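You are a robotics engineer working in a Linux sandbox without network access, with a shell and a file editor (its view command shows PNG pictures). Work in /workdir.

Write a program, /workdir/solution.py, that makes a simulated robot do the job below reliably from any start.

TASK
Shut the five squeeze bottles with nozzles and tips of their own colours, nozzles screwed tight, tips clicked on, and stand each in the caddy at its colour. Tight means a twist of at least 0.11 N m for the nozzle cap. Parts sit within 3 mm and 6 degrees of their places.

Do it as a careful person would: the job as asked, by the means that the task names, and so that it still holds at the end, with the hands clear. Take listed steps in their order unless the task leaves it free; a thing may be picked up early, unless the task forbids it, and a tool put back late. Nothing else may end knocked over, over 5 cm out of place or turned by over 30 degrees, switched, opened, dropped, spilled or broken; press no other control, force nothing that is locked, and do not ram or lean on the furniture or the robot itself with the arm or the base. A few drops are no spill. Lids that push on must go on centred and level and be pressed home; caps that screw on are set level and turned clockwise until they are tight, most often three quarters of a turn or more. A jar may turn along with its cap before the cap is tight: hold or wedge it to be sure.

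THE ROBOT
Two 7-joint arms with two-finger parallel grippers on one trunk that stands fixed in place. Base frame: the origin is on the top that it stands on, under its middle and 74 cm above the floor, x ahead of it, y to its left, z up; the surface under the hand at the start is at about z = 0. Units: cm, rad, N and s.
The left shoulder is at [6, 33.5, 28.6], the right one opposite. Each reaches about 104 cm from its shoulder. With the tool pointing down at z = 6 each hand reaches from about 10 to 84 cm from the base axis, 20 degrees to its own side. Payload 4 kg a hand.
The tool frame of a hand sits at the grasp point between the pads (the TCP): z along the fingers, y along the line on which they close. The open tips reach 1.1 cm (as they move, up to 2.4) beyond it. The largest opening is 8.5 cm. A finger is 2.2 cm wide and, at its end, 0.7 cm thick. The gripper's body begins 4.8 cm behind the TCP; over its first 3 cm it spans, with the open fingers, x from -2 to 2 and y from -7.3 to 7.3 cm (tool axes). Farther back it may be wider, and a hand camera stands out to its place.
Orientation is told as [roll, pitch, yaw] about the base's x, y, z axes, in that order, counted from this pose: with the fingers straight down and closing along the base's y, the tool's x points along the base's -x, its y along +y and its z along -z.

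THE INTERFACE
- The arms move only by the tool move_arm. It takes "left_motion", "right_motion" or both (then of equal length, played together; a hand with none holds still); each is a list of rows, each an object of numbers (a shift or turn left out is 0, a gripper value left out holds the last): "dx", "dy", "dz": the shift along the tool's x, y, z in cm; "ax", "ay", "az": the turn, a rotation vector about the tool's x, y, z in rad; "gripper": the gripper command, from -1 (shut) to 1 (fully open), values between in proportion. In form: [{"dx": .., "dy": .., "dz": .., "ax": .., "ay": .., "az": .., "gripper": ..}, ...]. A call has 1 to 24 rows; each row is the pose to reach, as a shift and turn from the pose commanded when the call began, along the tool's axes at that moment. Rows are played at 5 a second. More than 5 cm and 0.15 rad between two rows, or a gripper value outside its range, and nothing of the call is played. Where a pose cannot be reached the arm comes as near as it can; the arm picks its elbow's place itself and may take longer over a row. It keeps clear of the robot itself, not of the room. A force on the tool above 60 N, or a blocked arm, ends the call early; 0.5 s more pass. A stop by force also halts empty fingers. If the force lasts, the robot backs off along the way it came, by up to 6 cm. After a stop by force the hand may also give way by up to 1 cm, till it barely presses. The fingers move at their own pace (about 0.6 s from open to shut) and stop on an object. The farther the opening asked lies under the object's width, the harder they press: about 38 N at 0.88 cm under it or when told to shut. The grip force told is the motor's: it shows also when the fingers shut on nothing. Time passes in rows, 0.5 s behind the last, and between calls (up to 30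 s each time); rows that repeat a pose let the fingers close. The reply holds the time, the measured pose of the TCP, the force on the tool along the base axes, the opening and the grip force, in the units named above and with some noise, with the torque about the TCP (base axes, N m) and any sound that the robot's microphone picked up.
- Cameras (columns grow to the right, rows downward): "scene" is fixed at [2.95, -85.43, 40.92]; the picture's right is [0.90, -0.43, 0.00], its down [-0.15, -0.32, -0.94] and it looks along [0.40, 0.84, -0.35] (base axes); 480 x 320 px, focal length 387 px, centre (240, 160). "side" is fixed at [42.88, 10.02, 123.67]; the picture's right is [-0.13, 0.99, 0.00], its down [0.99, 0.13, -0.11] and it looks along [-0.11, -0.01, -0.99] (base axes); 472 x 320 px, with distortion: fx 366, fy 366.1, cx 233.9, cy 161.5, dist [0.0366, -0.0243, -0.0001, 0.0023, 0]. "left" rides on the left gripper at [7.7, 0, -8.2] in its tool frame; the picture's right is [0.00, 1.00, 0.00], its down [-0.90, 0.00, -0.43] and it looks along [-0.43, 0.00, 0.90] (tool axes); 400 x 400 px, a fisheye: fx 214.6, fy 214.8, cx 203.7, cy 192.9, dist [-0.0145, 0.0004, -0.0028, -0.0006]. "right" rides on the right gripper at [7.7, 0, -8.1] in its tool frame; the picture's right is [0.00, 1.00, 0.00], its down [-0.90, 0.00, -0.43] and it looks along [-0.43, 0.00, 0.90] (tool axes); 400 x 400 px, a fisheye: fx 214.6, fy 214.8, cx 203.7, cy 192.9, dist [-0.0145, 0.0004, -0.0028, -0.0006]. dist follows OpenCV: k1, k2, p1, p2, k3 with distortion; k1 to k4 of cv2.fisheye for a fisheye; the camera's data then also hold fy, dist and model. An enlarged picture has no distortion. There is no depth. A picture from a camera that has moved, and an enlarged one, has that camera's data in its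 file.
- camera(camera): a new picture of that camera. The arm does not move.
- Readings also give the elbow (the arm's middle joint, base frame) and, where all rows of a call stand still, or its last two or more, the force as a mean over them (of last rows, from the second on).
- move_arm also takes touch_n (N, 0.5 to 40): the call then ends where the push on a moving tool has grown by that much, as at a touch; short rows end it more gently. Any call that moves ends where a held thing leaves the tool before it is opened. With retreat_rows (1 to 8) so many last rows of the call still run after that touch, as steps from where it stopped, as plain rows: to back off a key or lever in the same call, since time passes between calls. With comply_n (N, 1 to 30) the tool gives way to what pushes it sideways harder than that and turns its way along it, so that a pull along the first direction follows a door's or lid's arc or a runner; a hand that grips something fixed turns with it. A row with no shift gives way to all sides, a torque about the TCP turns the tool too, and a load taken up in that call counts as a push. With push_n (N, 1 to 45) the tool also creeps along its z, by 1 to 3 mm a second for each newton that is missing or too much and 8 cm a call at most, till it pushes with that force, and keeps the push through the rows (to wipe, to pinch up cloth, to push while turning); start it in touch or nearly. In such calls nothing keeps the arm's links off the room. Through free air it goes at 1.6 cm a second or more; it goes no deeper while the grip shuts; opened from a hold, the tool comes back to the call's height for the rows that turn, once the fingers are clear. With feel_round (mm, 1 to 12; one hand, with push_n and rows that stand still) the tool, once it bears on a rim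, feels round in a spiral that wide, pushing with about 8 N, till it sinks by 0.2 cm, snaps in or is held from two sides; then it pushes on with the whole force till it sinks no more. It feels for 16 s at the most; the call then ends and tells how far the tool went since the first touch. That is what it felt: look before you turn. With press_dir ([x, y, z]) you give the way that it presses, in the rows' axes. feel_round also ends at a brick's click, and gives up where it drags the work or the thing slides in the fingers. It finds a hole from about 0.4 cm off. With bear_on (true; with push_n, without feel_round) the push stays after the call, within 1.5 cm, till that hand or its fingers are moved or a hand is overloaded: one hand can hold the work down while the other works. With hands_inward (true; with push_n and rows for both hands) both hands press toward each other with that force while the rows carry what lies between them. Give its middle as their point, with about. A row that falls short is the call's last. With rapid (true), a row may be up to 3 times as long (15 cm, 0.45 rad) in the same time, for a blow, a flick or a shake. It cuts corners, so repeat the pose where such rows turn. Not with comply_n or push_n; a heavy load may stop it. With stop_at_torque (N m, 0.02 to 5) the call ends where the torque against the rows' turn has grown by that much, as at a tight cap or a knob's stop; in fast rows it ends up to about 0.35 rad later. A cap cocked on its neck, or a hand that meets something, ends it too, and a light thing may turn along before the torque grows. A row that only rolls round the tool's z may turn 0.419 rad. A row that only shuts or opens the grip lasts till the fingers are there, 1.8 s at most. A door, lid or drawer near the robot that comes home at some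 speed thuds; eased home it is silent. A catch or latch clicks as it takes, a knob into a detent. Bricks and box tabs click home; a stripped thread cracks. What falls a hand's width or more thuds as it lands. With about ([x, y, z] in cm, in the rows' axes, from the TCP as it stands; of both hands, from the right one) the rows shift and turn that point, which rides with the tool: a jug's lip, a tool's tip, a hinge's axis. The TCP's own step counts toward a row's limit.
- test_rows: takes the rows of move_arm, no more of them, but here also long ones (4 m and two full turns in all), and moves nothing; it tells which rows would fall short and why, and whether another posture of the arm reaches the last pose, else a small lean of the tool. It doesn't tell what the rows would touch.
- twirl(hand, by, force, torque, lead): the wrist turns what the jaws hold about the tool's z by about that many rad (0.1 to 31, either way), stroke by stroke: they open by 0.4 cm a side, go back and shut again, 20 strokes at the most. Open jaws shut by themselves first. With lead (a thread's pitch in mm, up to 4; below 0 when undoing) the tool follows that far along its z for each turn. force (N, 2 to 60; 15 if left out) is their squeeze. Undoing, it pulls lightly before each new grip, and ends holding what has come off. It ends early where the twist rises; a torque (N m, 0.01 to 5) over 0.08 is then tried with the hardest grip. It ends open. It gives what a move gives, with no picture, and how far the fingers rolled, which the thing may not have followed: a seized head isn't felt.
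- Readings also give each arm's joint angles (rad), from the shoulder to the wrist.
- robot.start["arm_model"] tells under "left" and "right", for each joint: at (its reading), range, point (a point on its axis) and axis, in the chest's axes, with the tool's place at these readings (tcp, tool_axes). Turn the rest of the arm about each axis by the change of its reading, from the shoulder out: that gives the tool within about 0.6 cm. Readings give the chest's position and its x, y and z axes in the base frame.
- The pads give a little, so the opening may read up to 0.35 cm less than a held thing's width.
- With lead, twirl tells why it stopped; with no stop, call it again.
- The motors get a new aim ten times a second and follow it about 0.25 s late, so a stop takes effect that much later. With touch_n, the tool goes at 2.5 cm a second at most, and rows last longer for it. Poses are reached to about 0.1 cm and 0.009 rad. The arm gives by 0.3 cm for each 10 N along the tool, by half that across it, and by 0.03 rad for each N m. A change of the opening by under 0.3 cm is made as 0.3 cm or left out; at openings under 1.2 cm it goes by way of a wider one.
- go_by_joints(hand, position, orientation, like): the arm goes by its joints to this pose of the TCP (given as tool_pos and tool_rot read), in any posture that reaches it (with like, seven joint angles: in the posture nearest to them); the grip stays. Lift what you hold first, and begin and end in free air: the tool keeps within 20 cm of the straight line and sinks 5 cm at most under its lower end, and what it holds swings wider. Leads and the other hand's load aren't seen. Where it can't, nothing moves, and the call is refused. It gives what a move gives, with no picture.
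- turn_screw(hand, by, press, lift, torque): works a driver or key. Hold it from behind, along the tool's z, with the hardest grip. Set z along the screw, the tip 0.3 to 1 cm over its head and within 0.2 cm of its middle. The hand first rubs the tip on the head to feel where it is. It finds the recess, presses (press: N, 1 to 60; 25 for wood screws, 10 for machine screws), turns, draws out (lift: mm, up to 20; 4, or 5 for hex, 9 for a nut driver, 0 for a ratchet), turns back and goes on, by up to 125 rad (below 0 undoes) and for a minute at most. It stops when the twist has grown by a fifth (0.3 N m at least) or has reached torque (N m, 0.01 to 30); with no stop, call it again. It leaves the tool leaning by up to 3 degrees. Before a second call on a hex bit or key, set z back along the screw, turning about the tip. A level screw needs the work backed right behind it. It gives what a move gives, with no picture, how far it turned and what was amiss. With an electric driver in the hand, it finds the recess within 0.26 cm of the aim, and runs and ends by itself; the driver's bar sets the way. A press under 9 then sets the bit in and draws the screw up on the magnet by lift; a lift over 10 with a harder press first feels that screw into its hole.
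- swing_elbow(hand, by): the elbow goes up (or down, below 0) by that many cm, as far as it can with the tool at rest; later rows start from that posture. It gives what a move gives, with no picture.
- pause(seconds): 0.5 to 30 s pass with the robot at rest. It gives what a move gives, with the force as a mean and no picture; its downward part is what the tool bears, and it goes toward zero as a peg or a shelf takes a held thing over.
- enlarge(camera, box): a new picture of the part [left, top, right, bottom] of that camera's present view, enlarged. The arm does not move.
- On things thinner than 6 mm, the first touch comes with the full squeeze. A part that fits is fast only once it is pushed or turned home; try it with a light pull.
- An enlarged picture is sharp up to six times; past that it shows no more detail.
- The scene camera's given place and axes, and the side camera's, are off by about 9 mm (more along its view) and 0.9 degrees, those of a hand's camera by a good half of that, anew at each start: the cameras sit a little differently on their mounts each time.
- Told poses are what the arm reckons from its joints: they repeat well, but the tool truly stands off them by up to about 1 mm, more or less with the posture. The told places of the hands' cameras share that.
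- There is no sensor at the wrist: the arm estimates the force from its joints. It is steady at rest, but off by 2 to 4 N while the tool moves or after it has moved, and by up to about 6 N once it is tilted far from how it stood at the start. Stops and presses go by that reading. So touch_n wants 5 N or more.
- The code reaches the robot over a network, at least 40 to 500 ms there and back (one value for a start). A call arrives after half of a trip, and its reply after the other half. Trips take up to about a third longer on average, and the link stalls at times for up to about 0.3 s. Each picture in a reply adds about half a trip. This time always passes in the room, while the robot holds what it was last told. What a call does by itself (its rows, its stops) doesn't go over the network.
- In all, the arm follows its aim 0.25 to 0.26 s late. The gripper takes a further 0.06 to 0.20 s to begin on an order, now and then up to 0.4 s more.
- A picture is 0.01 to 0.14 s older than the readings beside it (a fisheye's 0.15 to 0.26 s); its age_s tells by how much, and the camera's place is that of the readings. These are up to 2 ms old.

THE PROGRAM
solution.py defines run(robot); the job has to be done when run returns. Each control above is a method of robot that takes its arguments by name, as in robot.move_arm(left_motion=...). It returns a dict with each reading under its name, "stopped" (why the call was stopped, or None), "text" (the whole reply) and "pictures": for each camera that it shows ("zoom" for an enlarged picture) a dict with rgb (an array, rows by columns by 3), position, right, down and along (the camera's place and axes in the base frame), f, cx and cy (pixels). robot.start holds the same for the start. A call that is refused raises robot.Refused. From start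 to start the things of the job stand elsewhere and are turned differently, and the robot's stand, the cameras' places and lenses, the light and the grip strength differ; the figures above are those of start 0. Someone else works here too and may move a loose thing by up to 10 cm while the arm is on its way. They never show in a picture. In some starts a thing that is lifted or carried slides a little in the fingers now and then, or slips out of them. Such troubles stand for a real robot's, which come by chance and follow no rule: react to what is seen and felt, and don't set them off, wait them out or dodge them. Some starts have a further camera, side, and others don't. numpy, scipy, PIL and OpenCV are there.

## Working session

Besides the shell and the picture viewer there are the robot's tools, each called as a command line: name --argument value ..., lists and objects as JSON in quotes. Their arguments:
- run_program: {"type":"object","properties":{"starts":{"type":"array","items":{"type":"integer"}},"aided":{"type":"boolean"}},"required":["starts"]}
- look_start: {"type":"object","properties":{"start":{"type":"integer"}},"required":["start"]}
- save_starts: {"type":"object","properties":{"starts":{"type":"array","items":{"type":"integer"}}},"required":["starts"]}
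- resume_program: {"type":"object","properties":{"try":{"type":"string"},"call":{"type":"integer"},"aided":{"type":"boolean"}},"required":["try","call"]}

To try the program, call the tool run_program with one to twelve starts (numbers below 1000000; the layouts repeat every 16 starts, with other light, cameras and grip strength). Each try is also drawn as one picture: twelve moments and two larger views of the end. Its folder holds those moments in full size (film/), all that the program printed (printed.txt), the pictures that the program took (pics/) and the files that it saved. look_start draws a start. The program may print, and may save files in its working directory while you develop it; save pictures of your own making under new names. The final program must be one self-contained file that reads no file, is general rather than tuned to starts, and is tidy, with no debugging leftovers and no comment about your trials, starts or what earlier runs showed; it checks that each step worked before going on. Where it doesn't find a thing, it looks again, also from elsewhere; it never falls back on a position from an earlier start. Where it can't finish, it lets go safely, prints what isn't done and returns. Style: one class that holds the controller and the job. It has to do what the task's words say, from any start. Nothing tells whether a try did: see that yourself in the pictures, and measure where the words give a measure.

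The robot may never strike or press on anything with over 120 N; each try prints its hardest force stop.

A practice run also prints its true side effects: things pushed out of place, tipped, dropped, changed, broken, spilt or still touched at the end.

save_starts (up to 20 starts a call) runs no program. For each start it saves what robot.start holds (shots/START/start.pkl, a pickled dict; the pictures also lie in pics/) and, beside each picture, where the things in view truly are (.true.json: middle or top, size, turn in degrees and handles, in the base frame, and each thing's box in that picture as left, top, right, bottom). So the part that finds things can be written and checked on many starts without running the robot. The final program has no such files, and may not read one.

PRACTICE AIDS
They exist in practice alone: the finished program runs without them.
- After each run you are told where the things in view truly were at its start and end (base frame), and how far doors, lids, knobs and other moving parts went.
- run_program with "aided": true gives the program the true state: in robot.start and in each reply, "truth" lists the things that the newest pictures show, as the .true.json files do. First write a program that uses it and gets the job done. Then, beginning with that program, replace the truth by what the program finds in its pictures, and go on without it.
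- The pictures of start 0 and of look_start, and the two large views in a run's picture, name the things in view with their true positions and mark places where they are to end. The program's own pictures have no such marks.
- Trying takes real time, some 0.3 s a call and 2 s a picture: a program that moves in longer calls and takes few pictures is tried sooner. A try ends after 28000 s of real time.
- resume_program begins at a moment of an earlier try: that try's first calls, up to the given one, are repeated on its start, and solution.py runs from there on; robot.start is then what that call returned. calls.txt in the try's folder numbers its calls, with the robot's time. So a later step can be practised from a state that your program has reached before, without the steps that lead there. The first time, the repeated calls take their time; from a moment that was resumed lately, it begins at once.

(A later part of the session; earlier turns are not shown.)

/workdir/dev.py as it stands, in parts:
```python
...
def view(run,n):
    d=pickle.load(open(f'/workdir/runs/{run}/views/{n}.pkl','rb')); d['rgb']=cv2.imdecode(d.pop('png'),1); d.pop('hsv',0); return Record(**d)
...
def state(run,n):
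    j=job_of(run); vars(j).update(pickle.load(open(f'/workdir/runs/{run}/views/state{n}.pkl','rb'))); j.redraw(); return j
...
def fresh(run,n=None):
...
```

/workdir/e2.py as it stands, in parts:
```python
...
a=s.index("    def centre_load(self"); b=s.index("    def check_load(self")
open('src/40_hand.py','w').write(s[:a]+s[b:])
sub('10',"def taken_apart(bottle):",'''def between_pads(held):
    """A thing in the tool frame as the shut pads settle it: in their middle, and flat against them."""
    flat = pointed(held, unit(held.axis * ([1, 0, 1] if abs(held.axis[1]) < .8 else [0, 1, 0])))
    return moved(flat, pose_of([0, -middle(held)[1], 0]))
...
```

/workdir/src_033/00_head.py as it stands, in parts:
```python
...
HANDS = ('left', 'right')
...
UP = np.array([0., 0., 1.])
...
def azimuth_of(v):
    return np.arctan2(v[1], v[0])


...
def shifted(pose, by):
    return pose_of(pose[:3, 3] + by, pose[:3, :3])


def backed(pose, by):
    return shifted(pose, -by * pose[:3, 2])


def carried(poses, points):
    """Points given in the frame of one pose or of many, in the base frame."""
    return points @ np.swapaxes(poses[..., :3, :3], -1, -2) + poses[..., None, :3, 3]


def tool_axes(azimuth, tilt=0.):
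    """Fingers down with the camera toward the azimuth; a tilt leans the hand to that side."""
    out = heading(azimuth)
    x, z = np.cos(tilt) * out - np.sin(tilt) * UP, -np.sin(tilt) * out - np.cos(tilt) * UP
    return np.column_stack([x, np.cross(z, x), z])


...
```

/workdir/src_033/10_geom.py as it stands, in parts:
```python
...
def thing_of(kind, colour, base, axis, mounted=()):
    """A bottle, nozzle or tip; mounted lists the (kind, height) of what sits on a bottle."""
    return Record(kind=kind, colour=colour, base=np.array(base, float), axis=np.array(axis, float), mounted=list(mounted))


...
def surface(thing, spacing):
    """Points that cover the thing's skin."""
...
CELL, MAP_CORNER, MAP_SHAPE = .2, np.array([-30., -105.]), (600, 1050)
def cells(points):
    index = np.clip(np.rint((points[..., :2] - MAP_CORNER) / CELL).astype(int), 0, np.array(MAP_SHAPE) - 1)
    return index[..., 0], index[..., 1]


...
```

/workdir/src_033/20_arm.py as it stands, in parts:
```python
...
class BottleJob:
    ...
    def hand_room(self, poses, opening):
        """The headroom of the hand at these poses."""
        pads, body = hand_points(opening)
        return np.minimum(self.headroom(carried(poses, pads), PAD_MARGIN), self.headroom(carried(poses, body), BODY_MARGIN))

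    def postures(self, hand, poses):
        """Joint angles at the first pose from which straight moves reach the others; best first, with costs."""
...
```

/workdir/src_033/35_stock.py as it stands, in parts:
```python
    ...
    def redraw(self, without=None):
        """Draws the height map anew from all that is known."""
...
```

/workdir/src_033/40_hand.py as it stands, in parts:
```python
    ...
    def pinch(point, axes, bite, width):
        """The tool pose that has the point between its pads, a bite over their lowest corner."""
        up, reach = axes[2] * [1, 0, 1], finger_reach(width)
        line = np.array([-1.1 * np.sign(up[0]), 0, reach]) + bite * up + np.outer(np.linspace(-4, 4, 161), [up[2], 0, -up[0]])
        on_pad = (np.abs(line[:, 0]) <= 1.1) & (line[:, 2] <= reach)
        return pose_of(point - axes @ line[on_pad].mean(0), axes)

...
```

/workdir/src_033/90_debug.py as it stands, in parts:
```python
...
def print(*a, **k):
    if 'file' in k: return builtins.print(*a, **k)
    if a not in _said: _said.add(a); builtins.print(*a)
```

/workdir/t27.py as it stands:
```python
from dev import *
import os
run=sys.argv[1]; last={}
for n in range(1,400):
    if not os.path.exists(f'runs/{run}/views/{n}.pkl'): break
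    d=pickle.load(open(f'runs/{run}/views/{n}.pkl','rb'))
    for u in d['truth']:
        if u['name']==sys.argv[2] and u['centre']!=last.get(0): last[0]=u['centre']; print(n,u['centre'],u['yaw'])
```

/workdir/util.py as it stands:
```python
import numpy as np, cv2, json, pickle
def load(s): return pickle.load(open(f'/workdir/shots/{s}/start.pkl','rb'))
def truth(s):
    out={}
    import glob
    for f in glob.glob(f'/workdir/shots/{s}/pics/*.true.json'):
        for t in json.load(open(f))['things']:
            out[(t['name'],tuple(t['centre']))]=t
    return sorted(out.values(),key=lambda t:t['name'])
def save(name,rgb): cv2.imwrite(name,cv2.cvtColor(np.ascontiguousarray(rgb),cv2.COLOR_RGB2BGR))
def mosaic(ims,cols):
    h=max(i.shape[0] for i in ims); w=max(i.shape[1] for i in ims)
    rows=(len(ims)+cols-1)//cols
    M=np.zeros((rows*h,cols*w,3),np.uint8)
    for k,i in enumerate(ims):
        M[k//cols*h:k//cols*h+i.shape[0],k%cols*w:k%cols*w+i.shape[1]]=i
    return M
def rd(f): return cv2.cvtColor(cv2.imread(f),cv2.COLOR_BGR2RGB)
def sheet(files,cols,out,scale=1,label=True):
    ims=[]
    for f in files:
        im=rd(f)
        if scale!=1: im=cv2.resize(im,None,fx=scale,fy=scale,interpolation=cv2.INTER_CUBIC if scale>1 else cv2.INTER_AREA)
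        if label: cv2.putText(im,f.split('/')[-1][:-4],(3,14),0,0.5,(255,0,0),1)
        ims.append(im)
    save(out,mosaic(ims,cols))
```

```bash
cd /workdir; export OMP_NUM_THREADS=1 OPENBLAS_NUM_THREADS=1; cat sv.py; cat t31.py; cat dev.py | head -80; python sv.py 033_start1 86 87 178 179 176 177; sed -n '105,118p' runs/033_start0/calls.txt; ls runs/033_start0
```

```text
from dev import *
# usage: sv.py run n n n ... : shows views with the model of held things / nearby things
run=sys.argv[1]; j=job_of(run); ims=[]; size=400 if len(sys.argv)>6 else 520
for n in sys.argv[2:]:
    v=view(run,int(n)); j.lens_error=v.lens
    th=[t for t in v.held.values() if t]+[t for t in v.things.values() if np.abs(j.project(v,middle(t)[None])[0]-len(v.rgb)/2).max()<len(v.rgb)*.35]
    im=overlay(j,v,th,size); cv2.putText(im,f'{n} {v.hand}',(3,14),0,.5,(255,0,0),1); ims.append(im)
save('v/a.png',mosaic(ims,4 if size==400 else min(3,len(ims))))
from dev import *
run=sys.argv[1]; j=job_of(run); ims=[]; ms=[]
print(j.joint_range['right'])
for n in sys.argv[3:]:
    v=view(run,int(n)); j.lens_error=v.lens
    th=[t for t in v.held.values() if t]
    ims.append(overlay(j,v,th)); ms.append(np.repeat(paint_mask(v,sys.argv[2])[...,None]*255,3,2))
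save('v/a.png',mosaic(ims+ms,len(ims)))
import glob,pickle,time,sys
from util import save,mosaic
exec(''.join(open(f).read() for f in sorted(glob.glob('/workdir/src/[0-8]*.py'))))
np.set_printoptions(precision=2,suppress=True,linewidth=220)
class Fake:
    Refused=KeyError
def data(f):
    D=pickle.load(open(f,'rb')); r=Fake(); r.start=D['start']; j=BottleJob(r)
    return j,[Record(**v) for v in D['wide']],[(t,[Record(**v) for v in vs]) for t,vs in D['close']],D['truth']
FILES=sorted(glob.glob('/workdir/runs/01[56]_*/data.pkl'))
def overlay(j,v,things,size=400,width=.25):
    im=v.rgb.copy(); k=size/len(im); im=cv2.resize(im,(size,size),interpolation=cv2.INTER_AREA if k<1 else cv2.INTER_CUBIC)
    if not hasattr(v,'hands'): v.hands=[]
    def dots(P,c):
        for p in ((j.project(v,P)+.5)*k).astype(int):
            if (p>=0).all() and (p<size).all(): im[p[1],p[0]]=c
    for col in {t.colour for t in things}:
        th=[t for t in things if t.colour==col]
        L,n=j.edges(v,th,width); dots(L[:,:3]+10*L[:,3:6],(0,255,0)); dots(j.silhouette(v,th)[0],(255,0,0))
    return im
import util
def view(run,n):
    d=pickle.load(open(f'/workdir/runs/{run}/views/{n}.pkl','rb')); d['rgb']=cv2.imdecode(d.pop('png'),1); d.pop('hsv',0); return Record(**d)
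def job_of(run):
    r=Fake(); r.start=pickle.load(open(f'/workdir/runs/{run}/views/start.pkl','rb')); return BottleJob(r)
def look(run,cached=True):
    import os
    j=job_of(run); V=[view(run,n) for n in range(1,15)]; j.survey=lambda: V
    f=f'/workdir/runs/{run}/cal.pkl'
    if cached and os.path.exists(f):
        j.lens_error,P=pickle.load(open(f,'rb')); j.calibrate=lambda v: P
    else:
        P=j.calibrate(V); pickle.dump((j.lens_error,P),open(f,'wb')); j.calibrate=lambda v: P
    j.first_look(); return j,V
def ortho(j,W):
    O=np.array([np.stack([j.from_above(v,v.rgb[...,k].astype('f4'),.9) for k in range(3)],-1) for v in W]); O[O.max(-1)<60]=np.nan
    with warnings.catch_warnings():
        warnings.simplefilter('ignore'); O=np.nan_to_num(np.nanmedian(O,0)).astype('u1')
    for lv,col in ((.5,(255,0,0)),(1.45,(0,0,255))):
        cv2.drawContours(O,cv2.findContours(np.uint8(j.furniture>lv),cv2.RETR_LIST,cv2.CHAIN_APPROX_NONE)[0],-1,col,1)
    return O[130:540,130:930]
NAME={'bottle': 'squeeze bottle', 'nozzle': 'nozzle cap', 'tip': 'tip cap'}
def state(run,n):
    j=job_of(run); vars(j).update(pickle.load(open(f'/workdir/runs/{run}/views/state{n}.pkl','rb'))); j.redraw(); return j
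class Kinematic:
    """A robot that only moves."""
    class Refused(Exception): pass
    def __init__(s,j): s.j=j; s.calls=0; s.mingap=9
    def put(s,hand,q):
        j=s.j; r=dict(j.reading); P=j.forward(hand,q)[0]
        r[f'{hand}_joint angles']=list(q); r[f'{hand}_tool_pos']=list(P[:3,3])
        with warnings.catch_warnings():
            warnings.simplefilter('ignore'); r[f'{hand}_tool_rot']=list(Rotation.from_matrix(P[:3,:3]@FINGERS_DOWN).as_euler('xyz'))
        r['stopped']=None; j.reading=r; s.calls+=1
        if max(np.linalg.norm(j.tool(h)[:3,3]-WORK_FOOT-8*UP) for h in HANDS)>14: s.mingap=min(s.mingap,j.arm_gap(hand,q))
        return r
    def go_by_joints(s,hand,position,orientation,like):
        s.mingap=min(s.mingap,s.j.arm_gap(hand,between([s.j.joints(hand),np.array(like)])))
        return s.put(hand,np.array(like))
    def move_arm(s,**k):
        j=s.j; hand='left' if 'left_motion' in k else 'right'; P0=j.tool(hand); r=j.reading
        for row in k[f'{hand}_motion']:
            if 'gripper' in row: r=dict(j.reading); r[f'{hand}_gripper_width']=(row['gripper']+1)*4.25; r['stopped']=None; j.reading=r; continue
            P=P0@pose_of([row.get(a,0) for a in ('dx','dy','dz')],turn([row.get(a,0) for a in ('ax','ay','az')]))
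            o=j.inverse(hand,P[None])[0]; r=s.put(hand,o[np.argmin(np.abs(o-j.joints(hand)).sum(1))])
        return r
def fresh(run,n=None):
    import os
    ns=sorted(int(f[5:-4]) for f in os.listdir(f'/workdir/runs/{run}/views') if f.startswith('state'))
    j=state(run,ns[0] if n is None else max(k for k in ns if k<=n))
    if os.path.exists(f'/workdir/runs/{run}/room.pkl'):
        j.furniture=np.maximum(np.where((j.furniture==np.float32(.9))|(j.furniture==2),j.furniture,0),pickle.load(open(f'/workdir/runs/{run}/room.pkl','rb')))
    j.stand=job_of(run).stand; j.redraw(); j.robot=Kinematic(j); j.random=np.random.default_rng(0)
    for h in HANDS:
        if j.held[h]: j.reading=dict(j.reading); j.reading[f'{h}_gripper_width']=j.grip_width[h]
    return j
105 152.2 s move_arm
106 155.9 s go_by_joints
107 159.6 s go_by_joints
108 160.5 s move_arm
109 161.8 s pause
110 162.0 s enlarge
111 163.2 s move_arm
112 164.2 s move_arm
113 165.1 s move_arm
114 166.1 s move_arm
115 167.4 s move_arm
116 168.4 s move_arm
117 169.6 s pause
118 169.9 s enlarge
calls.txt
film
film.png
log.txt
pics
printed.txt
solution.py
views
```

View /workdir/v/a.png

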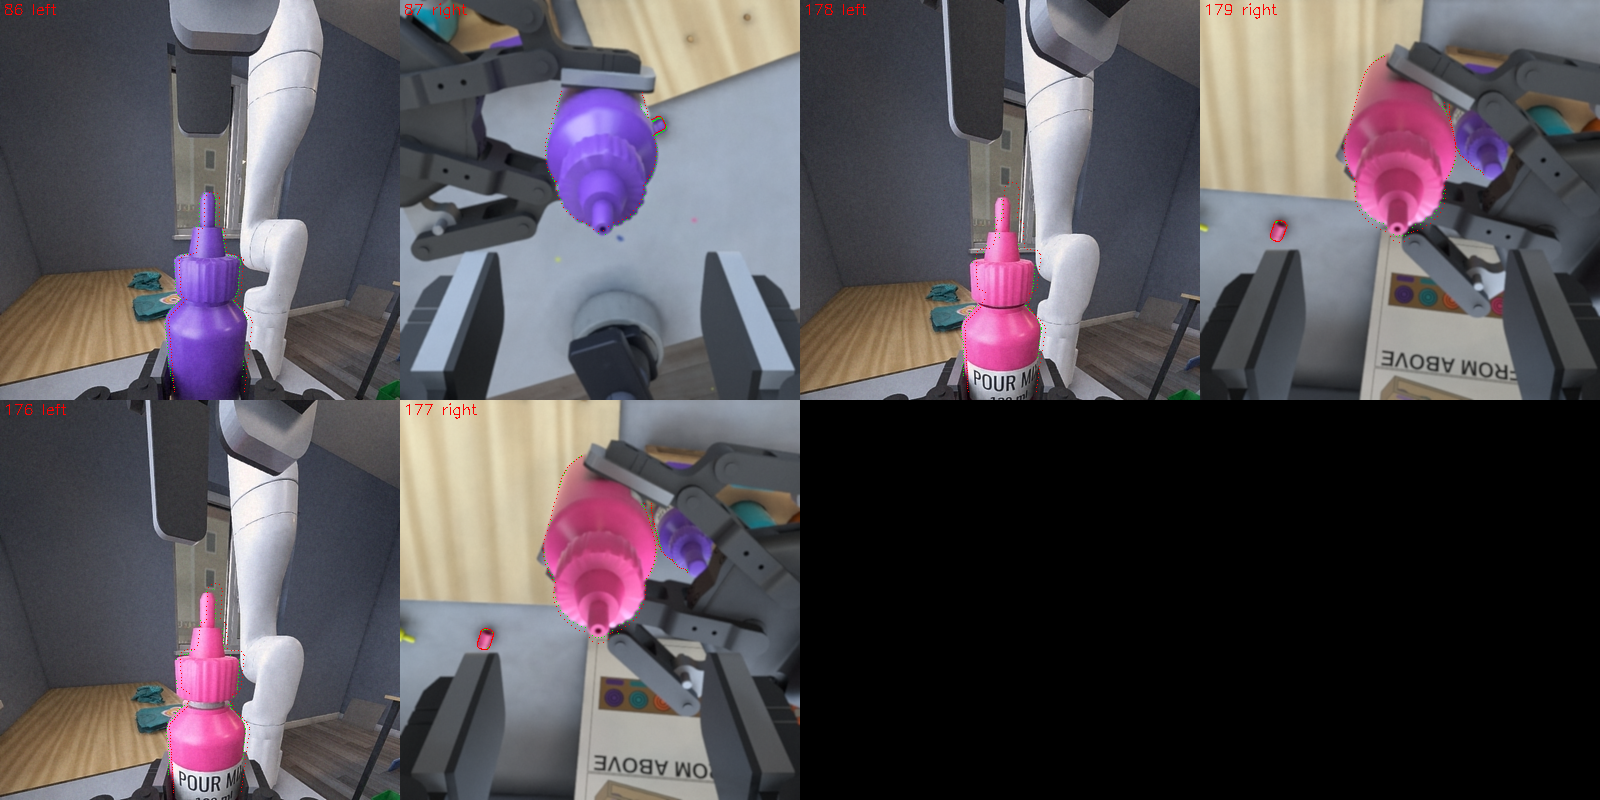

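```bash
cd /workdir; sed -n '50,108p;225,400p' runs/033_start9/log.txt | sed -E 's/ +/ /g; s/\[ /[/g' | cut -c1-230 | grep -vE "make_way|fit v|fit_to_both|refused|found" | awk 'NR<=150' | cut -c1-215 | grep -vE "close_on -> True|feel -> 0.0" | head -110
```

```text
202s #143 mount [nozzle, 10.25], teal
202s #143 choose_grasp -> {hand=right pose=<[35.25 -26.39 3.65] x[-0.96 0.06 0.26] z[-0.26 0.02 -0.97]> width=2.80 cost=0.87 opening=4.40}
204s #144 travel right, [<[38.35 -26.58 15.25] x[-0.96 0.06 0.26] z[-0.26 0.02 -0.97]>, <[3
214s #150 examine -> n:teal [33.93 -26.32 2.3 ] [1. -0.06 0. ] err [0.03 -0.03 0. ] tilt 90
217s #153 examine -> n:teal [33.93 -26.32 2.3 ] [1. -0.06 0. ] err [-4.48 -1.83 0. ] tilt 90
217s #153 choose_grasp -> {hand=right pose=<[35.2 -26.39 3.65] x[-0.96 0.05 0.26] z[-0.26 0.01 -0.97]> width=2.80 cost=0.70 opening=4.40}
220s #154 feel -> 0.10
223s #155 close_on -> False
!! SETBACK the right hand did not get the teal nozzle
225s #156 recover the right hand did not get the teal nozzle
227s #158 take_stock [33.93 -26.32 2.3 ]
229s #159 travel right, [<[21.09 8.34 35.81] x[-0.87 -0.5 0.01] z[-0.01 -0. -1. ]>]
235s #166 travel right, [<[21.09 19.31 35.81] x[-0.87 0.5 0.01] z[-0.01 0. -1. ]>]
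242s #173 travel right, [<[40.08 8.34 35.81] x[0.87 -0.5 0.01] z[0.01 -0. -1. ]>]
257s #181 travel right, [<[30.18 -32.8 30.57] x[-0.5 -0.86 0.1 ] z[-0.05 -0.08 -1. ]>]
263s #188 travel right, [<[37.67 -32.8 30.57] x[0.5 -0.86 0.1 ] z[0.05 -0.08 -1. ]>]
270s #195 travel right, [<[41.41 -26.32 30.57] x[1. 0. 0.1] z[0.1 0. -1. ]>]
277s #202 find_caddy -> {pose=<[30.5 13.94 0. ] x[-0. -1. 0.] z[0. 0. 1.]> slots={'pink': np.float64(-2.0), 'yellow': np.float64(-1.0), 'orange': np.float64(0.0), 'teal': np.float64(1.0), 'purple': np.float64(2.0)}}
277s #202 mount [nozzle, 10.25], teal
277s #202 choose_grasp -> {hand=right pose=<[32.67 -20.49 3.65] x[0.9 -0.36 -0.26] z[-0.24 0.1 -0.97]> width=2.80 cost=0.76 opening=4.40}
281s #203 travel right, [<[35.56 -21.65 15.25] x[0.9 -0.36 -0.26] z[-0.24 0.1 -0.97]>, <[3
286s #207 examine -> n:teal [31.46 -20.04 2.3 ] [0.93 -0.36 0. ] err [-0.07 0.04 0. ] tilt 90
290s #210 examine -> n:teal [31.48 -20.03 2.3 ] [0.93 -0.36 0. ] err [-0.05 0.06 0. ] tilt 90
290s #210 choose_grasp -> {hand=right pose=<[32.67 -20.48 3.65] x[0.9 -0.35 -0.26] z[-0.24 0.09 -0.97]> width=2.80 cost=0.76 opening=4.40}
299s #216 travel right, [<[31.54 -10.49 42.57] x[-0.21 0.2 0.96] z[-0.68 0.67 -0.29]>, <[3
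312s #220 travel left, [<[31.21 -9.55 24.8 ] x[-0. -0. 1.] z[-0.42 -0.91 -0. ]>]
332s #235 screw_on 
332s #235 travel right, [<[30.64 -9.61 43.48] x[-0.96 0.27 -0.02] z[0.02 -0.02 -1. ]>, <[30.73
344s #244 feel -> 0.10
#247 turn -0.71 -0.74 -0.04 0.35 1.311 [30.97, -9.85, 32.27] 
357s #249 travel right, [<[30.85 -9.59 43.46] x[-1. -0.08 -0.01] z[0.01 -0.02 -1. ]>, <[30.88
#249 way right gap 3.0 corners None cpu 0 [1.86 0.64 1.99 1.57 -0.58 1.81 -1.77] [-0.23 0.17 -1.23 1.37 0.18 1.72 2.25] [-0.18 1.13 -0.84 1.96 -1.15 0.92 2.7 ]
#249 way right gap 3.0 corners None cpu 0 [1.86 0.64 1.99 1.57 -0.58 1.81 -1.77] [0.45 0.08 -0.36 1.37 0.05 1.7 2.42] [-0.18 1.13 -0.84 1.96 -1.15 0.92 2.7 ]
#249 way right gap 3.0 corners None cpu 0 [1.86 0.64 1.99 1.57 -0.58 1.81 -1.77] [-0.33 0.29 -1.52 1.37 0.31 1.76 2.1 ] [-0.18 1.13 -0.84 1.96 -1.15 0.92 2.7 ]
#249 way right gap 3.0 corners None cpu 0 [1.86 0.64 1.99 1.57 -0.58 1.81 -1.77] [1.62 0.13 1. 1.37 -0.09 1.71 2.58] [-0.18 1.13 -0.84 1.96 -1.15 0.92 2.7 ]
!! SETBACK the right arm finds no way
357s #249 recover the right arm finds no way
360s #251 screw_on 
360s #251 travel right, [<[30.86 -9.6 43.46] x[-1. -0.03 -0.01] z[0.01 -0.02 -1. ]>, <[30.89
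710s #473 travel right, [<[31.26 -10.4 43.47] x[-0.99 0.12 0.01] z[-0.01 0.03 -1. ]>, <[3
#486 turn -0.79 -0.83 0.02 0.42 1.464 [31.02, -10.11, 32.25] 
743s #488 travel right, [<[30.89 -10.41 43.51] x[-1. -0.02 -0.01] z[0.01 0.03 -1. ]>, <[3
767s #499 feel -> 0.11
#502 turn -0.92 -0.75 0.01 0.38 1.602 [30.91, -10.12, 32.25] 
782s #504 travel right, [<[30.72 -10.34 43.5 ] x[-1. 0.04 -0.02] z[0.02 0.03 -1. ]>, <[3
#517 turn -0.6 -0.42 -0.32 0.05 -3.124 [30.89, -10.04, 32.35] stopped in row 18 
814s #517 ** move_arm None stopped in row 18 (right hand): the torque grew by the amount asked; the commanded pose is now the measured one [30.89, -10.04, 32.35] [2.4, 0.0, -0.7] [0.17, 0.15, -0.32]
#518 turn -0.42 -1.08 0.4 0.74 2.927 [30.94, -10.04, 32.31] 
824s #525 mount [tip, 12.55], orange
824s #525 choose_grasp -> None
824s #525 rearrange [right], [tip, orange], 
824s #525 choose_grasp -> {hand=right pose=<[58.03 -9.81 2.83] x[-0.58 -0.65 -0.5 ] z[0.33 0.37 -0.87]> width=2.11 cost=5.39 opening=3.71}
826s #526 travel right, [<[54.03 -14.28 13.22] x[-0.58 -0.65 -0.5 ] z[0.33 0.37 -0.87]>, <[5
840s #533 examine -> t:orange [58.78 -7.86 0.65] [0.01 -1. 0. ] err [-0.01 0.19 -0.05] tilt 90
843s #536 examine -> t:orange [58.78 -7.88 0.65] [0.02 -1. 0. ] err [-0.01 0.17 -0.05] tilt 90
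843s #536 choose_grasp -> {hand=right pose=<[58.03 -9.58 2.83] x[-0.6 -0.62 -0.5 ] z[0.35 0.36 -0.87]> width=2.11 cost=5.77 opening=3.21}
846s #538 feel -> 0.12
850s #539 close_on -> False
!! SETBACK the right hand did not get the orange tip
851s #540 recover the right hand did not get the orange tip
854s #542 take_stock [58.78 -7.88 0.65]
856s #543 travel right, [<[30.6 2.88 35.81] x[-0. -1. 0.01] z[-0. -0.01 -1. ]>]
864s #551 travel right, [<[40.09 8.36 35.81] x[0.87 -0.5 0.01] z[0.01 -0. -1. ]>]
871s #558 travel right, [<[21.1 19.33 35.81] x[-0.87 0.5 0.01] z[-0.01 0. -1. ]>]
886s #566 travel right, [<[58.78 -0.4 30.57] x[0. 1. 0.1] z[0. 0.1 -1. ]>]
892s #573 travel right, [<[52.29 -4.14 30.57] x[-0.86 0.5 0.1 ] z[-0.08 0.05 -1. ]>]
900s #581 travel right, [<[52.29 -11.63 30.57] x[-0.86 -0.5 0.1 ] z[-0.08 -0.05 -1. ]>]
907s #588 find_caddy -> {pose=<[30.51 13.96 0. ] x[0. -1. 0.] z[0. 0. 1.]> slots={'pink': np.float64(-2.0), 'yellow': np.float64(-1.0), 'orange': np.float64(0.0), 'teal': np.float64(1.0), 'purple': np.float64(2.0)}}
907s #588 mount [tip, 12.55], orange
907s #588 choose_grasp -> {hand=right pose=<[-4.96 29.44 2.6 ] x[-0.56 -0.83 0. ] z[0. 0. -1.]> width=1.30 cost=8.05 opening=2.90}
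911s #589 travel right, [<[-4.96 29.44 14.6 ] x[-0.56 -0.83 0. ] z[0. 0. -1.]>, <[-4.96 29.44
#589 way right gap -inf corners 4 cpu 0 [0. 0.75 -1. 1.06 0.58 1.7 2.83] [-1. -1.18 -1.84 0.95 -1.1 1.6 2.88] [-1.04 0.73 -0.34 2.03 -1.08 1.55 2.68]
#589 way right gap 3.0 corners 3 cpu 0 [0. 0.75 -1. 1.06 0.58 1.7 2.83] [-1. -1.18 -1.84 0.95 -1.1 1.6 2.88] [-1.04 0.73 -0.34 2.03 -1.08 1.55 2.68]
#598 way right gap -inf corners 8 cpu 0 [-0.65 -0.33 -1.53 0.41 -0.27 1.91 2.99] [2.14 1.18 1.3 0.95 -1.1 1.6 2.88] [-1.04 0.73 -0.34 2.03 -1.08 1.55 2.68]
#598 way right gap 3.0 corners 7 cpu 0 [-0.65 -0.33 -1.53 0.41 -0.27 1.91 2.99] [2.14 1.18 1.3 0.95 -1.1 1.6 2.88] [-1.04 0.73 -0.34 2.03 -1.08 1.55 2.68]
937s #610 choose_grasp -> {hand=right pose=<[-4.96 29.44 2.6 ] x[-0.56 -0.83 0. ] z[0. 0. -1.]> width=1.30 cost=9.74 opening=2.90}
939s #611 travel right, [<[-4.96 29.44 14.6 ] x[-0.56 -0.83 0. ] z[0. 0. -1.]>, <[-4.96 29.44
#611 way right gap -inf corners 3 cpu 0 [2.28 0.52 1.26 0.64 -0.69 1.6 2.71] [2.14 1.18 1.3 0.95 -1.1 1.6 2.88] [-1.04 0.73 -0.34 2.03 -1.08 1.55 2.68]
#611 way right gap 3.0 corners 4 cpu 0 [2.28 0.52 1.26 0.64 -0.69 1.6 2.71] [2.14 1.18 1.3 0.95 -1.1 1.6 2.88] [-1.04 0.73 -0.34 2.03 -1.08 1.55 2.68]
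947s #622 choose_grasp -> {hand=right pose=<[-4.96 29.44 2.6 ] x[-0.56 -0.83 0. ] z[0. 0. -1.]> width=1.30 cost=11.92 opening=2.90}
948s #623 travel right, [<[-4.96 29.44 14.6 ] x[-0.56 -0.83 0. ] z[0. 0. -1.]>, <[-4.96 29.44
#623 way right gap -inf corners 3 cpu 0 [0.85 -0.22 -0.09 0.77 -0.86 1.6 2.78] [2.14 1.18 1.3 0.95 -1.1 1.6 2.88] [-1.04 0.73 -0.34 2.03 -1.08 1.55 2.68]
#623 way right gap 3.0 corners 9 cpu 0 [0.85 -0.22 -0.09 0.77 -0.86 1.6 2.78] [2.14 1.18 1.3 0.95 -1.1 1.6 2.88] [-1.04 0.73 -0.34 2.03 -1.08 1.55 2.68]
978s #642 choose_grasp -> {hand=right pose=<[-4.96 29.44 2.6 ] x[-0.56 -0.83 0. ] z[0. 0. -1.]> width=1.30 cost=13.63 opening=2.90}
980s #643 travel right, [<[-4.96 29.44 14.6 ] x[-0.56 -0.83 0. ] z[0. 0. -1.]>, <[-4.96 29.44
#649 way right gap -inf corners 6 cpu 0 [-0.94 -1.09 -1.75 0.88 -1.06 1.62 2.87] [2.14 1.18 1.3 0.95 -1.1 1.6 2.88] [-1.03 0.73 -0.34 2.03 -1.08 1.55 2.68]
#649 way right gap 3.0 corners 11 cpu 0 [-0.94 -1.09 -1.75 0.88 -1.06 1.62 2.87] [2.14 1.18 1.3 0.95 -1.1 1.6 2.88] [-1.03 0.73 -0.34 2.03 -1.08 1.55 2.68]
985s #655 choose_grasp -> {hand=right pose=<[-4.96 29.44 2.6 ] x[-0.56 -0.83 0. ] z[0. 0. -1.]> width=1.30 cost=15.65 opening=2.90}
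987s #656 travel right, [<[-4.96 29.44 14.6 ] x[-0.56 -0.83 0. ] z[0. 0. -1.]>, <[-4.96 29.44
#662 way right gap -inf corners 7 cpu 0 [-0.9 -1.01 -1.75 0.91 -1.12 1.6 2.91] [2.14 1.18 1.3 0.95 -1.1 1.6 2.88] [-1.04 0.73 -0.34 2.03 -1.08 1.55 2.68]
#662 way right gap 3.0 corners 6 cpu 0 [-0.9 -1.01 -1.75 0.91 -1.12 1.6 2.91] [2.14 1.18 1.3 0.95 -1.1 1.6 2.88] [-1.04 0.73 -0.34 2.03 -1.08 1.55 2.68]
992s #666 choose_grasp -> {hand=right pose=<[-4.96 29.44 2.6 ] x[-0.56 -0.83 0. ] z[0. 0. -1.]> width=1.30 cost=17.64 opening=2.90}
994s #667 travel right, [<[-4.96 29.44 14.6 ] x[-0.56 -0.83 0. ] z[0. 0. -1.]>, <[-4.96 29.44
#673 way right gap -inf corners 5 cpu 0 [-0.9 -1.02 -1.72 0.91 -1.09 1.61 2.9 ] [2.14 1.18 1.3 0.95 -1.1 1.6 2.88] [-1.04 0.73 -0.34 2.03 -1.08 1.55 2.68]
#673 way right gap 3.0 corners 7 cpu 0 [-0.9 -1.02 -1.72 0.91 -1.09 1.61 2.9 ] [2.14 1.18 1.3 0.95 -1.1 1.6 2.88] [-1.04 0.73 -0.34 2.03 -1.08 1.55 2.68]
!! SETBACK the right hand falls short
1002s #677 recover the right hand falls short
1002s #677 mount [tip, 12.55], orange
1002s #677 choose_grasp -> {hand=right pose=<[-4.96 29.44 2.6 ] x[-0.56 -0.83 0. ] z[0. 0. -1.]> width=1.30 cost=17.67 opening=2.90}
1003s #678 travel right, [<[-4.96 29.44 14.6 ] x[-0.56 -0.83 0. ] z[0. 0. -1.]>, <[-4.96 29.44
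#683 way right gap -inf corners 7 cpu 0 [-0.96 -1.07 -1.45 0.77 -1.33 1.82 2.88] [2.14 1.18 1.3 0.95 -1.1 1.6 2.88] [-1.04 0.73 -0.34 2.03 -1.08 1.55 2.68]
#683 way right gap 3.0 corners 4 cpu 0 [-0.96 -1.07 -1.45 0.77 -1.33 1.82 2.88] [2.14 1.18 1.3 0.95 -1.1 1.6 2.88] [-1.04 0.73 -0.34 2.03 -1.08 1.55 2.68]
1003s #687 choose_grasp -> {hand=right pose=<[-4.96 29.44 2.6 ] x[-0.56 -0.83 0. ] z[0. 0. -1.]> width=1.30 cost=19.67 opening=2.90}
1007s #688 travel right, [<[-4.96 29.44 14.6 ] x[-0.56 -0.83 0. ] z[0. 0. -1.]>, <[-4.96 29.44
#693 way right gap -inf corners 7 cpu 0 [-0.96 -1.07 -1.45 0.77 -1.33 1.82 2.88] [2.14 1.18 1.3 0.95 -1.1 1.6 2.88] [-1.04 0.73 -0.34 2.03 -1.08 1.55 2.68]
#693 way right gap 3.0 corners 6 cpu 0 [-0.96 -1.07 -1.45 0.77 -1.33 1.82 2.88] [2.14 1.18 1.3 0.95 -1.1 1.6 2.88] [-1.04 0.73 -0.34 2.03 -1.08 1.55 2.68]
1029s #705 choose_grasp -> {hand=right pose=<[-4.96 29.44 2.6 ] x[-0.56 -0.83 0. ] z[0. 0. -1.]> width=1.30 cost=21.61 opening=2.90}
1032s #706 travel right, [<[-4.96 29.44 14.6 ] x[-0.56 -0.83 0. ] z[0. 0. -1.]>, <[-4.96 29.44
#711 way right gap -inf corners 4 cpu 0 [2.26 1.07 1.19 0.85 -1.09 1.53 2.72] [-1. -1.18 -1.84 0.95 -1.1 1.6 2.88] [-1.04 0.73 -0.34 2.03 -1.08 1.55 2.68]
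#711 way right gap 3.0 corners 5 cpu 0 [2.26 1.07 1.19 0.85 -1.09 1.53 2.72] [-1. -1.18 -1.84 0.95 -1.1 1.6 2.88] [-1.04 0.73 -0.34 2.03 -1.08 1.55 2.68]
```

```bash
cd /workdir; export OMP_NUM_THREADS=1 OPENBLAS_NUM_THREADS=1; sed -n '255,282p' runs/033_start9/log.txt | grep -E "fit v|found|lost" | cut -c1-200; grep -nE "found t:orange|lost|examine -> t:orange|examine -> None|did not get" runs/033_start9/log.txt | cut -c1-170 | head -40; python t27.py 033_start9 'tip cap' 2>&1 | head -20 | cut -c1-200
```

```text
    found t:orange [-5.37 28.84  0.65] [0.56 0.83 0.  ] 
30:    found t:orange [58.82 -9.9   0.65] [-0.06  1.    0.  ] 
62:!! SETBACK the right hand did not get the teal nozzle
63:225s #156  recover the right hand did not get the teal nozzle
261:840s #533    examine -> t:orange [58.78 -7.86  0.65] [ 0.01 -1.    0.  ]  err [-0.01  0.19 -0.05] tilt 90
262:843s #536    examine -> t:orange [58.78 -7.88  0.65] [ 0.02 -1.    0.  ]  err [-0.01  0.17 -0.05] tilt 90
266:!! SETBACK the right hand did not get the orange tip
267:851s #540  recover the right hand did not get the orange tip
276:    found t:orange [-5.37 28.84  0.65] [0.56 0.83 0.  ] 
1 [38.0, -1.7, 0.6] 45.0
1 [37.8, -11.3, 1.6] 174.0
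1 [58.8, -9.0, 0.7] -92.0
1 [38.8, -36.2, 0.7] -34.0
1 [38.6, 7.8, 0.7] 167.0
2 [38.0, -1.7, 0.6] 45.0
2 [37.8, -11.3, 1.6] 174.0
2 [38.8, -36.2, 0.7] -34.0
2 [38.6, 7.8, 0.7] 167.0
3 [38.0, -1.7, 0.6] 45.0
3 [37.8, -11.3, 1.6] 174.0
3 [38.8, -36.2, 0.7] -34.0
3 [38.6, 7.8, 0.7] 167.0
4 [38.0, -1.7, 0.6] 45.0
4 [37.8, -11.3, 1.6] 174.0
4 [38.8, -36.2, 0.7] -34.0
4 [38.6, 7.8, 0.7] 167.0
5 [38.0, -1.7, 0.6] 45.0
5 [37.8, -11.3, 1.6] 174.0
5 [38.8, -36.2, 0.7] -34.0
```

```bash
cd /workdir; export OMP_NUM_THREADS=1 OPENBLAS_NUM_THREADS=1; cat > t40.py <<'EOF'
from dev import *
import os
run='033_start9'
last=None
N=max(int(f[:-4]) for f in os.listdir(f'runs/{run}/views') if f[0].isdigit())
for n in range(1,N+1):
    v=view(run,n)
    t=[u for u in v.truth if u['name']=='tip cap' and u['centre'][0]>55]
    if t and (last is None or np.abs(np.array(t[0]['centre'])-last).max()>.05): last=np.array(t[0]['centre']); print(n,t[0])
    if len(v.rgb)==400 and np.linalg.norm(v.told[:2,3]-[52,-15])<8 and n<110: print('close',n)
print([u for u in view(run,1).truth if 'cap' not in u['name'] and 'squeeze' not in u['name']])
EOF
python t40.py | cut -c1-600
```

```text
1 {'name': 'tip cap', 'centre': [58.8, -9.0, 0.7], 'size': [1.3, 1.3, 1.9], 'yaw': -92.0, 'tilt': 90, 'foot_top_z': [0.0, 1.3]}
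close 91
96 {'name': 'tip cap', 'centre': [63.7, -8.5, 0.6], 'size': [1.3, 1.3, 1.9], 'yaw': 151.0, 'tilt': 89, 'foot_top_z': [-0.2, 1.5]}
[{'name': 'bottle caddy', 'centre': [30.8, 14.0, 2.1], 'size': [29.2, 8.0, 4.2], 'yaw': -90.0, 'tilt': 0, 'foot_top_z': [0.0, 4.2]}]
```

```bash
cd /workdir; export OMP_NUM_THREADS=1 OPENBLAS_NUM_THREADS=1; cat > t41.py <<'EOF'
from dev import *
run='033_start9'
j=state(run,525); ims=[]
for n in (91,92,96,97):
    v=view(run,n); ims.append(cv2.resize(v.rgb,(520,520)))
def hm(j,c,pose=None,op=None,R=13):
    i,k=cells(np.array(c,float)); r=int(R/CELL); H=np.maximum(j.heights,j.stand)[i-r:i+r,k-r:k+r]
    im=cv2.applyColorMap(np.uint8(np.clip(np.sqrt(H.clip(0))*50,0,255)),cv2.COLORMAP_VIRIDIS)[...,::-1]; im=cv2.resize(im,(520,520),interpolation=0)
    return im[::-1,::-1].copy()
ims.append(hm(j,[58.8,-9]))
save('v/a.png',mosaic(ims,3))
F=j.furniture
print([ (x,round(float(F[cells(np.array([x,-9.]))]),1)) for x in np.arange(56,72,1.)])
print([ (y,round(float(F[cells(np.array([58.8,y]))]),1)) for y in np.arange(-10,0,1.)])
EOF
python t41.py
```

```text
[(np.float64(56.0), 0.0), (np.float64(57.0), 0.0), (np.float64(58.0), 0.0), (np.float64(59.0), 0.0), (np.float64(60.0), 0.0), (np.float64(61.0), 0.0), (np.float64(62.0), 0.0), (np.float64(63.0), 0.0), (np.float64(64.0), 14.5), (np.float64(65.0), 14.5), (np.float64(66.0), 14.5), (np.float64(67.0), 14.5), (np.float64(68.0), 14.5), (np.float64(69.0), 14.5), (np.float64(70.0), 14.5), (np.float64(71.0), 150.0)]
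[(np.float64(-10.0), 0.0), (np.float64(-9.0), 0.0), (np.float64(-8.0), 0.0), (np.float64(-7.0), 0.0), (np.float64(-6.0), 0.0), (np.float64(-5.0), 0.0), (np.float64(-4.0), 24.1), (np.float64(-3.0), 24.0), (np.float64(-2.0), 24.0), (np.float64(-1.0), 24.0)]
```

View /workdir/v/a.png

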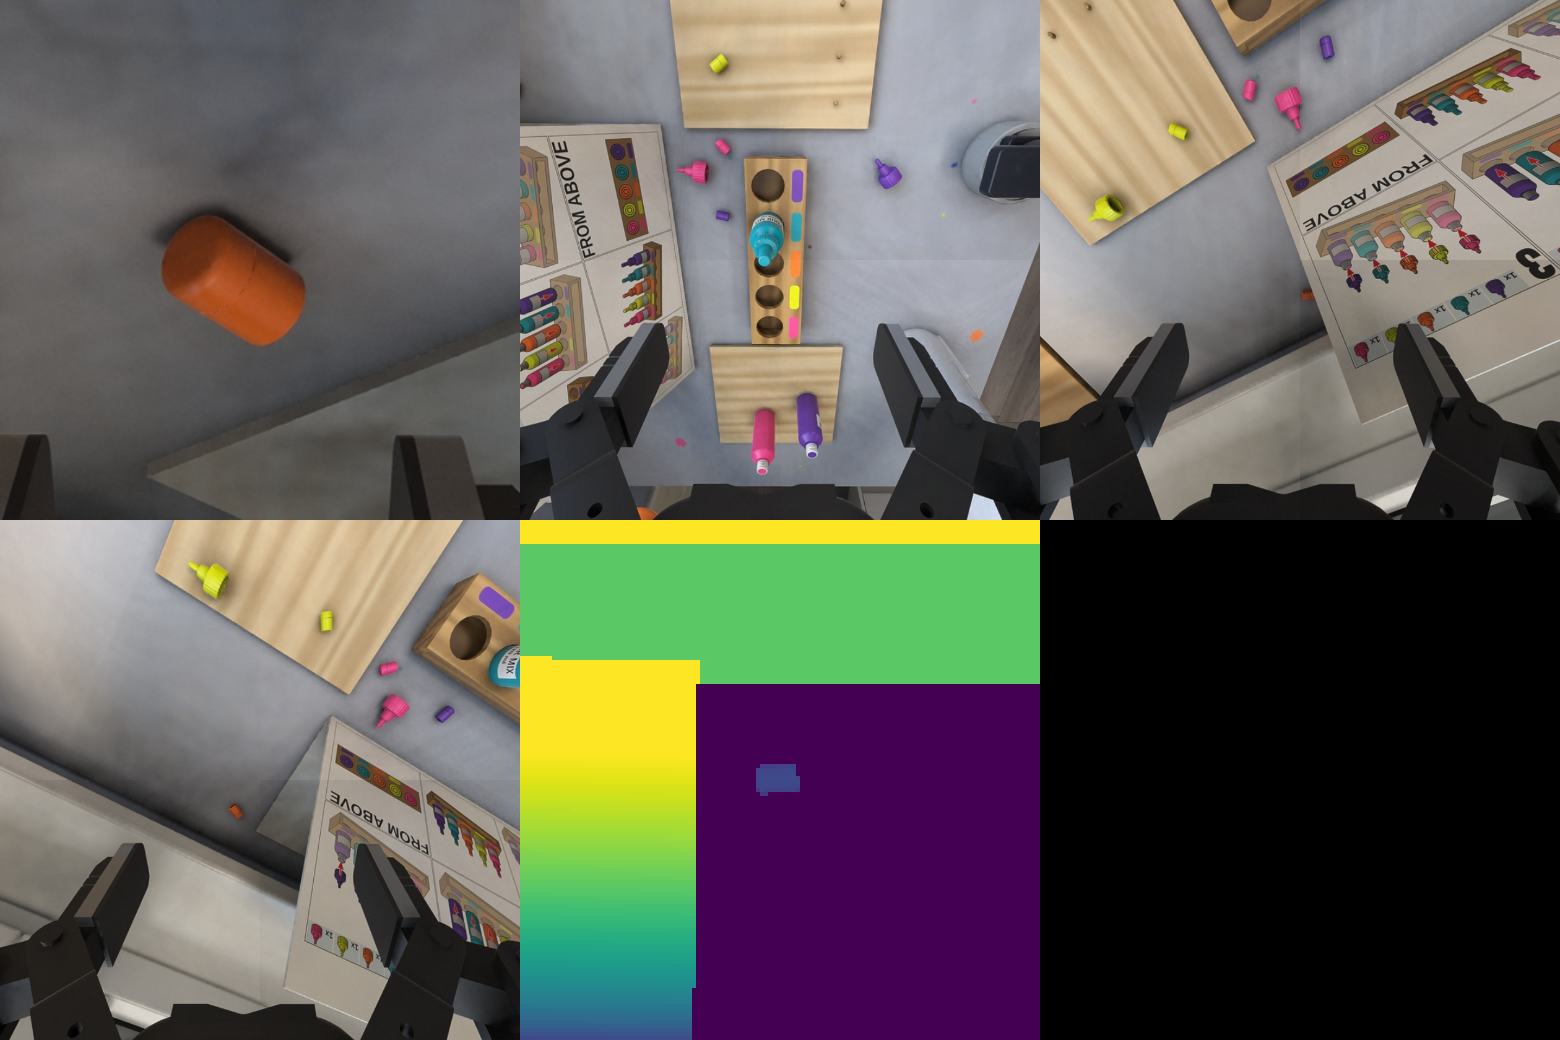

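```bash
cd /workdir; export OMP_NUM_THREADS=1 OPENBLAS_NUM_THREADS=1; cat > t42.py <<'EOF'
from dev import *
run='033_start9'
j=fresh(run,525); t=j.things['tip','orange']; t=thing_of('tip','orange',[58.8,-8.05,.65],[0,-1,0]); j.redraw(without=('tip','orange'))
az=azimuth_of(t.axis); point=t.base+.9*t.axis; skin=surface(t,.2)
for skew in range(0,360,10):
  for tilt in (-65,-55,-45,-35,-25,0,25,35,45,55):
    pose=j.pinch(point,tool_axes(az+np.radians(skew),np.radians(tilt)),.45,1.3)
    y=carried(np.linalg.inv(pose),skin)[:,1]; w=np.ptp(y)
    path=np.array([backed(pose, by) for by in (0, 1, 2.5, 5, 8, 12)])
    gaps = list(itertools.takewhile(lambda gap: j.hand_room(path, round(w, 1) + 2 * gap).min() > 0, (0, .3, .5, .75, 1.1)))
    if len(gaps)>1:
        poses=[backed(pose, 12), backed(pose, 5), pose, shifted(pose, 10 * UP)]
        print(skew,tilt,gaps[-1],'w %.2f'%w,[np.round(j.postures(h,poses)[1][:1],1) for h in HANDS])
EOF
python t42.py
```

```text
120 -65 0.75 w 2.16 [array([1.2]), array([], dtype=float64)]
120 -55 0.5 w 2.16 [array([1.2]), array([], dtype=float64)]
130 -65 1.1 w 2.14 [array([1.7]), array([], dtype=float64)]
130 -55 1.1 w 2.14 [array([1.2]), array([], dtype=float64)]
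130 -45 1.1 w 2.14 [array([1.1]), array([1.6])]
140 -65 1.1 w 2.07 [array([], dtype=float64), array([2.1])]
140 -55 1.1 w 2.07 [array([], dtype=float64), array([1.8])]
140 -45 1.1 w 2.07 [array([], dtype=float64), array([1.])]
140 -35 1.1 w 2.07 [array([1.7]), array([0.8])]
150 -65 1.1 w 1.94 [array([], dtype=float64), array([2.5])]
150 -55 1.1 w 1.94 [array([], dtype=float64), array([1.4])]
150 -45 0.75 w 1.94 [array([], dtype=float64), array([0.6])]
160 -65 0.5 w 1.77 [array([], dtype=float64), array([1.6])]
310 45 0.75 w 2.14 [array([0.4]), array([1.7])]
320 35 1.1 w 2.07 [array([1.]), array([1.])]
320 45 1.1 w 2.07 [array([], dtype=float64), array([1.2])]
330 45 0.75 w 1.94 [array([], dtype=float64), array([0.9])]
```

```bash
cd /workdir; f() { sed -n "$2" runs/033_start$1/log.txt | sed -E 's/ +/ /g; s/\[ /[/g' | cut -c1-240 | grep -vE "travel|make_way|find_caddy"; echo; }; f 0 '278,350p;700,707p'; f 2 '230,237p'
```

```text
843s #547 choose_grasp -> {hand=right pose=<[28.24 5.21 2.55] x[0.34 0.94 0. ] z[-0. -0. -1.]> width=2.80 cost=1.72 opening=3.40}
845s #548 feel -> 0.02
848s #549 close_on -> True
 fit v91 share 0.71 n moved [-0.07 0.07 0. ] 0.2deg
#558 !! the purple bottle slipped out of the left hand
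!! SETBACK the purple bottle slipped out of the left hand
865s #558 recover the purple bottle slipped out of the left hand
865s #558 put_down right
 fit v92 share 0.71 n moved [-0.05 -0. 0. ] 0.7deg
878s #564 feel -> 0.02
881s #565 feel -> 1.22
884s #566 release right, 9
887s #568 search [bottle, purple]
 found b:yellow [18.75 63.75 1.97] [0.69 -0.69 0.22] 
 found n:teal [30.76 -4.62 1.4 ] [0.16 -0.99 0. ] 
 found b:purple [44.49 22.89 2.05] [0.23 -0.97 0. ] 
917s #592 hold_up_lying purple
917s #592 choose_grasp -> None
917s #592 rearrange [left], [bottle, purple], 
917s #592 choose_grasp -> {hand=left pose=<[45.59 18.25 3.96] x[0.23 -0.97 0. ] z[-0. 0. -1.]> width=4.10 cost=1.58 opening=5.70}
926s #597 examine -> b:purple [44.3 22.86 2.05] [0.23 -0.97 0. ] err [-0.13 -0.29 -0.05] tilt 90
930s #600 examine -> b:purple [44.29 22.86 2.05] [0.23 -0.97 0. ] err [-0.14 -0.29 -0.05] tilt 90
930s #600 choose_grasp -> {hand=left pose=<[45.91 16.08 3.96] x[0.23 -0.97 0. ] z[-0. 0. -1.]> width=4.10 cost=1.91 opening=5.70}
932s #601 feel -> 0.09
935s #602 close_on -> True
 fit v98 share 0.81 b moved [-0.2 -0.25 -0.19] 3.6deg
940s #606 put_down left, False, 
940s #606 choose_grasp -> {hand=left pose=<[16.07 -0.16 2.46] x[0.38 -0.92 0. ] z[-0. 0. -1.]> width=4.10 cost=0.92 opening=5.70}
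 fit v99 share 0.80 b moved [-0.24 -0.03 -0.04] 0.9deg
951s #612 feel -> 0.07
954s #613 feel -> 1.30
957s #614 release left, 9
960s #616 hold_up_lying purple
960s #616 choose_grasp -> {hand=left pose=<[16.05 -0.12 2.46] x[0.38 -0.92 0. ] z[-0. 0. -1.]> width=4.10 cost=0.69 opening=5.70}
966s #621 examine -> b:purple [13.99 4.34 2.05] [0.38 -0.93 0. ] err [-0.13 -0.34 -0.05] tilt 90
970s #624 examine -> b:purple [13.98 4.34 2.05] [0.38 -0.93 0. ] err [-0.13 -0.35 -0.05] tilt 90
970s #624 choose_grasp -> {hand=left pose=<[15.79 -0.08 2.46] x[0.38 -0.93 0. ] z[-0. 0. -1.]> width=4.10 cost=0.74 opening=5.70}
971s #625 feel -> 0.07
975s #626 close_on -> True
 fit v102 share 0.80 b moved [-0.24 -0.08 -0.03] 0.0deg
 fit v103 share 0.79 b moved [-0.19 -0. 0.05] 0.3deg
994s #635 mount [nozzle, 10.25], purple
994s #635 choose_grasp -> {hand=right pose=<[25.01 9.31 2.55] x[0. 1. 0.] z[-0. -0. -1.]> width=2.80 cost=0.56 opening=4.40}
1006s #642 examine -> n:purple [24.64 10.36 1.4 ] [-0.01 -1. 0. ] err [-0.07 -0.04 0. ] tilt 90
1010s #645 examine -> n:purple [24.64 10.36 1.4 ] [-0.01 -1. 0. ] err [-0.08 -0.04 0. ] tilt 90
1010s #645 choose_grasp -> {hand=right pose=<[24.63 9.43 2.55] x[0.01 1. 0. ] z[-0. -0. -1.]> width=2.80 cost=0.37 opening=4.40}
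1012s #646 feel -> 0.06
1016s #647 close_on -> True
 fit v106 share 0.73 n moved [-0.06 0.02 0. ] 0.0deg
 fit v108 share 0.33 b moved [0.03 0.05 -0.06] 1.1deg n moved [0. 0. 0.] 0.0deg
!! SETBACK the purple bottle does not look as it should
1038s #662 recover the purple bottle does not look as it should
1038s #662 put_down right
 fit v109 share 0.00 n moved [0. 0. 0.] 0.0deg
2135s #1300 examine -> t:yellow [47.48 0.5 0.65] [-0.99 -0.17 0. ] err [0.04 0.04 -0.05] tilt 90
2138s #1303 examine -> t:yellow [47.47 0.5 0.65] [-0.99 -0.17 0. ] err [-0.16 -8.46 0.05] tilt 90
2138s #1303 choose_grasp -> {hand=right pose=<[47.09 -0.02 2.6 ] x[-0.82 0.58 0. ] z[0. -0. -1.]> width=2.11 cost=5.06 opening=2.71}
2140s #1304 feel -> 0.06
2144s #1305 close_on -> False
!! SETBACK the right hand did not get the yellow tip

732s #467 examine -> t:orange [17.19 -13.25 0.65] [0.67 0.75 0. ] err [0.12 -0.04 -0.05] tilt 90
735s #470 examine -> t:orange [17.19 -13.25 0.65] [0.67 0.75 0. ] err [9.32 3.56 0.05] tilt 90
735s #470 choose_grasp -> {hand=right pose=<[18.28 -12.02 2.83] x[0.58 0.65 -0.5 ] z[-0.33 -0.37 -0.87]> width=1.30 cost=0.84 opening=2.90}
736s #471 feel -> 0.09
740s #472 close_on -> False
!! SETBACK the right hand did not get the orange tip
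```

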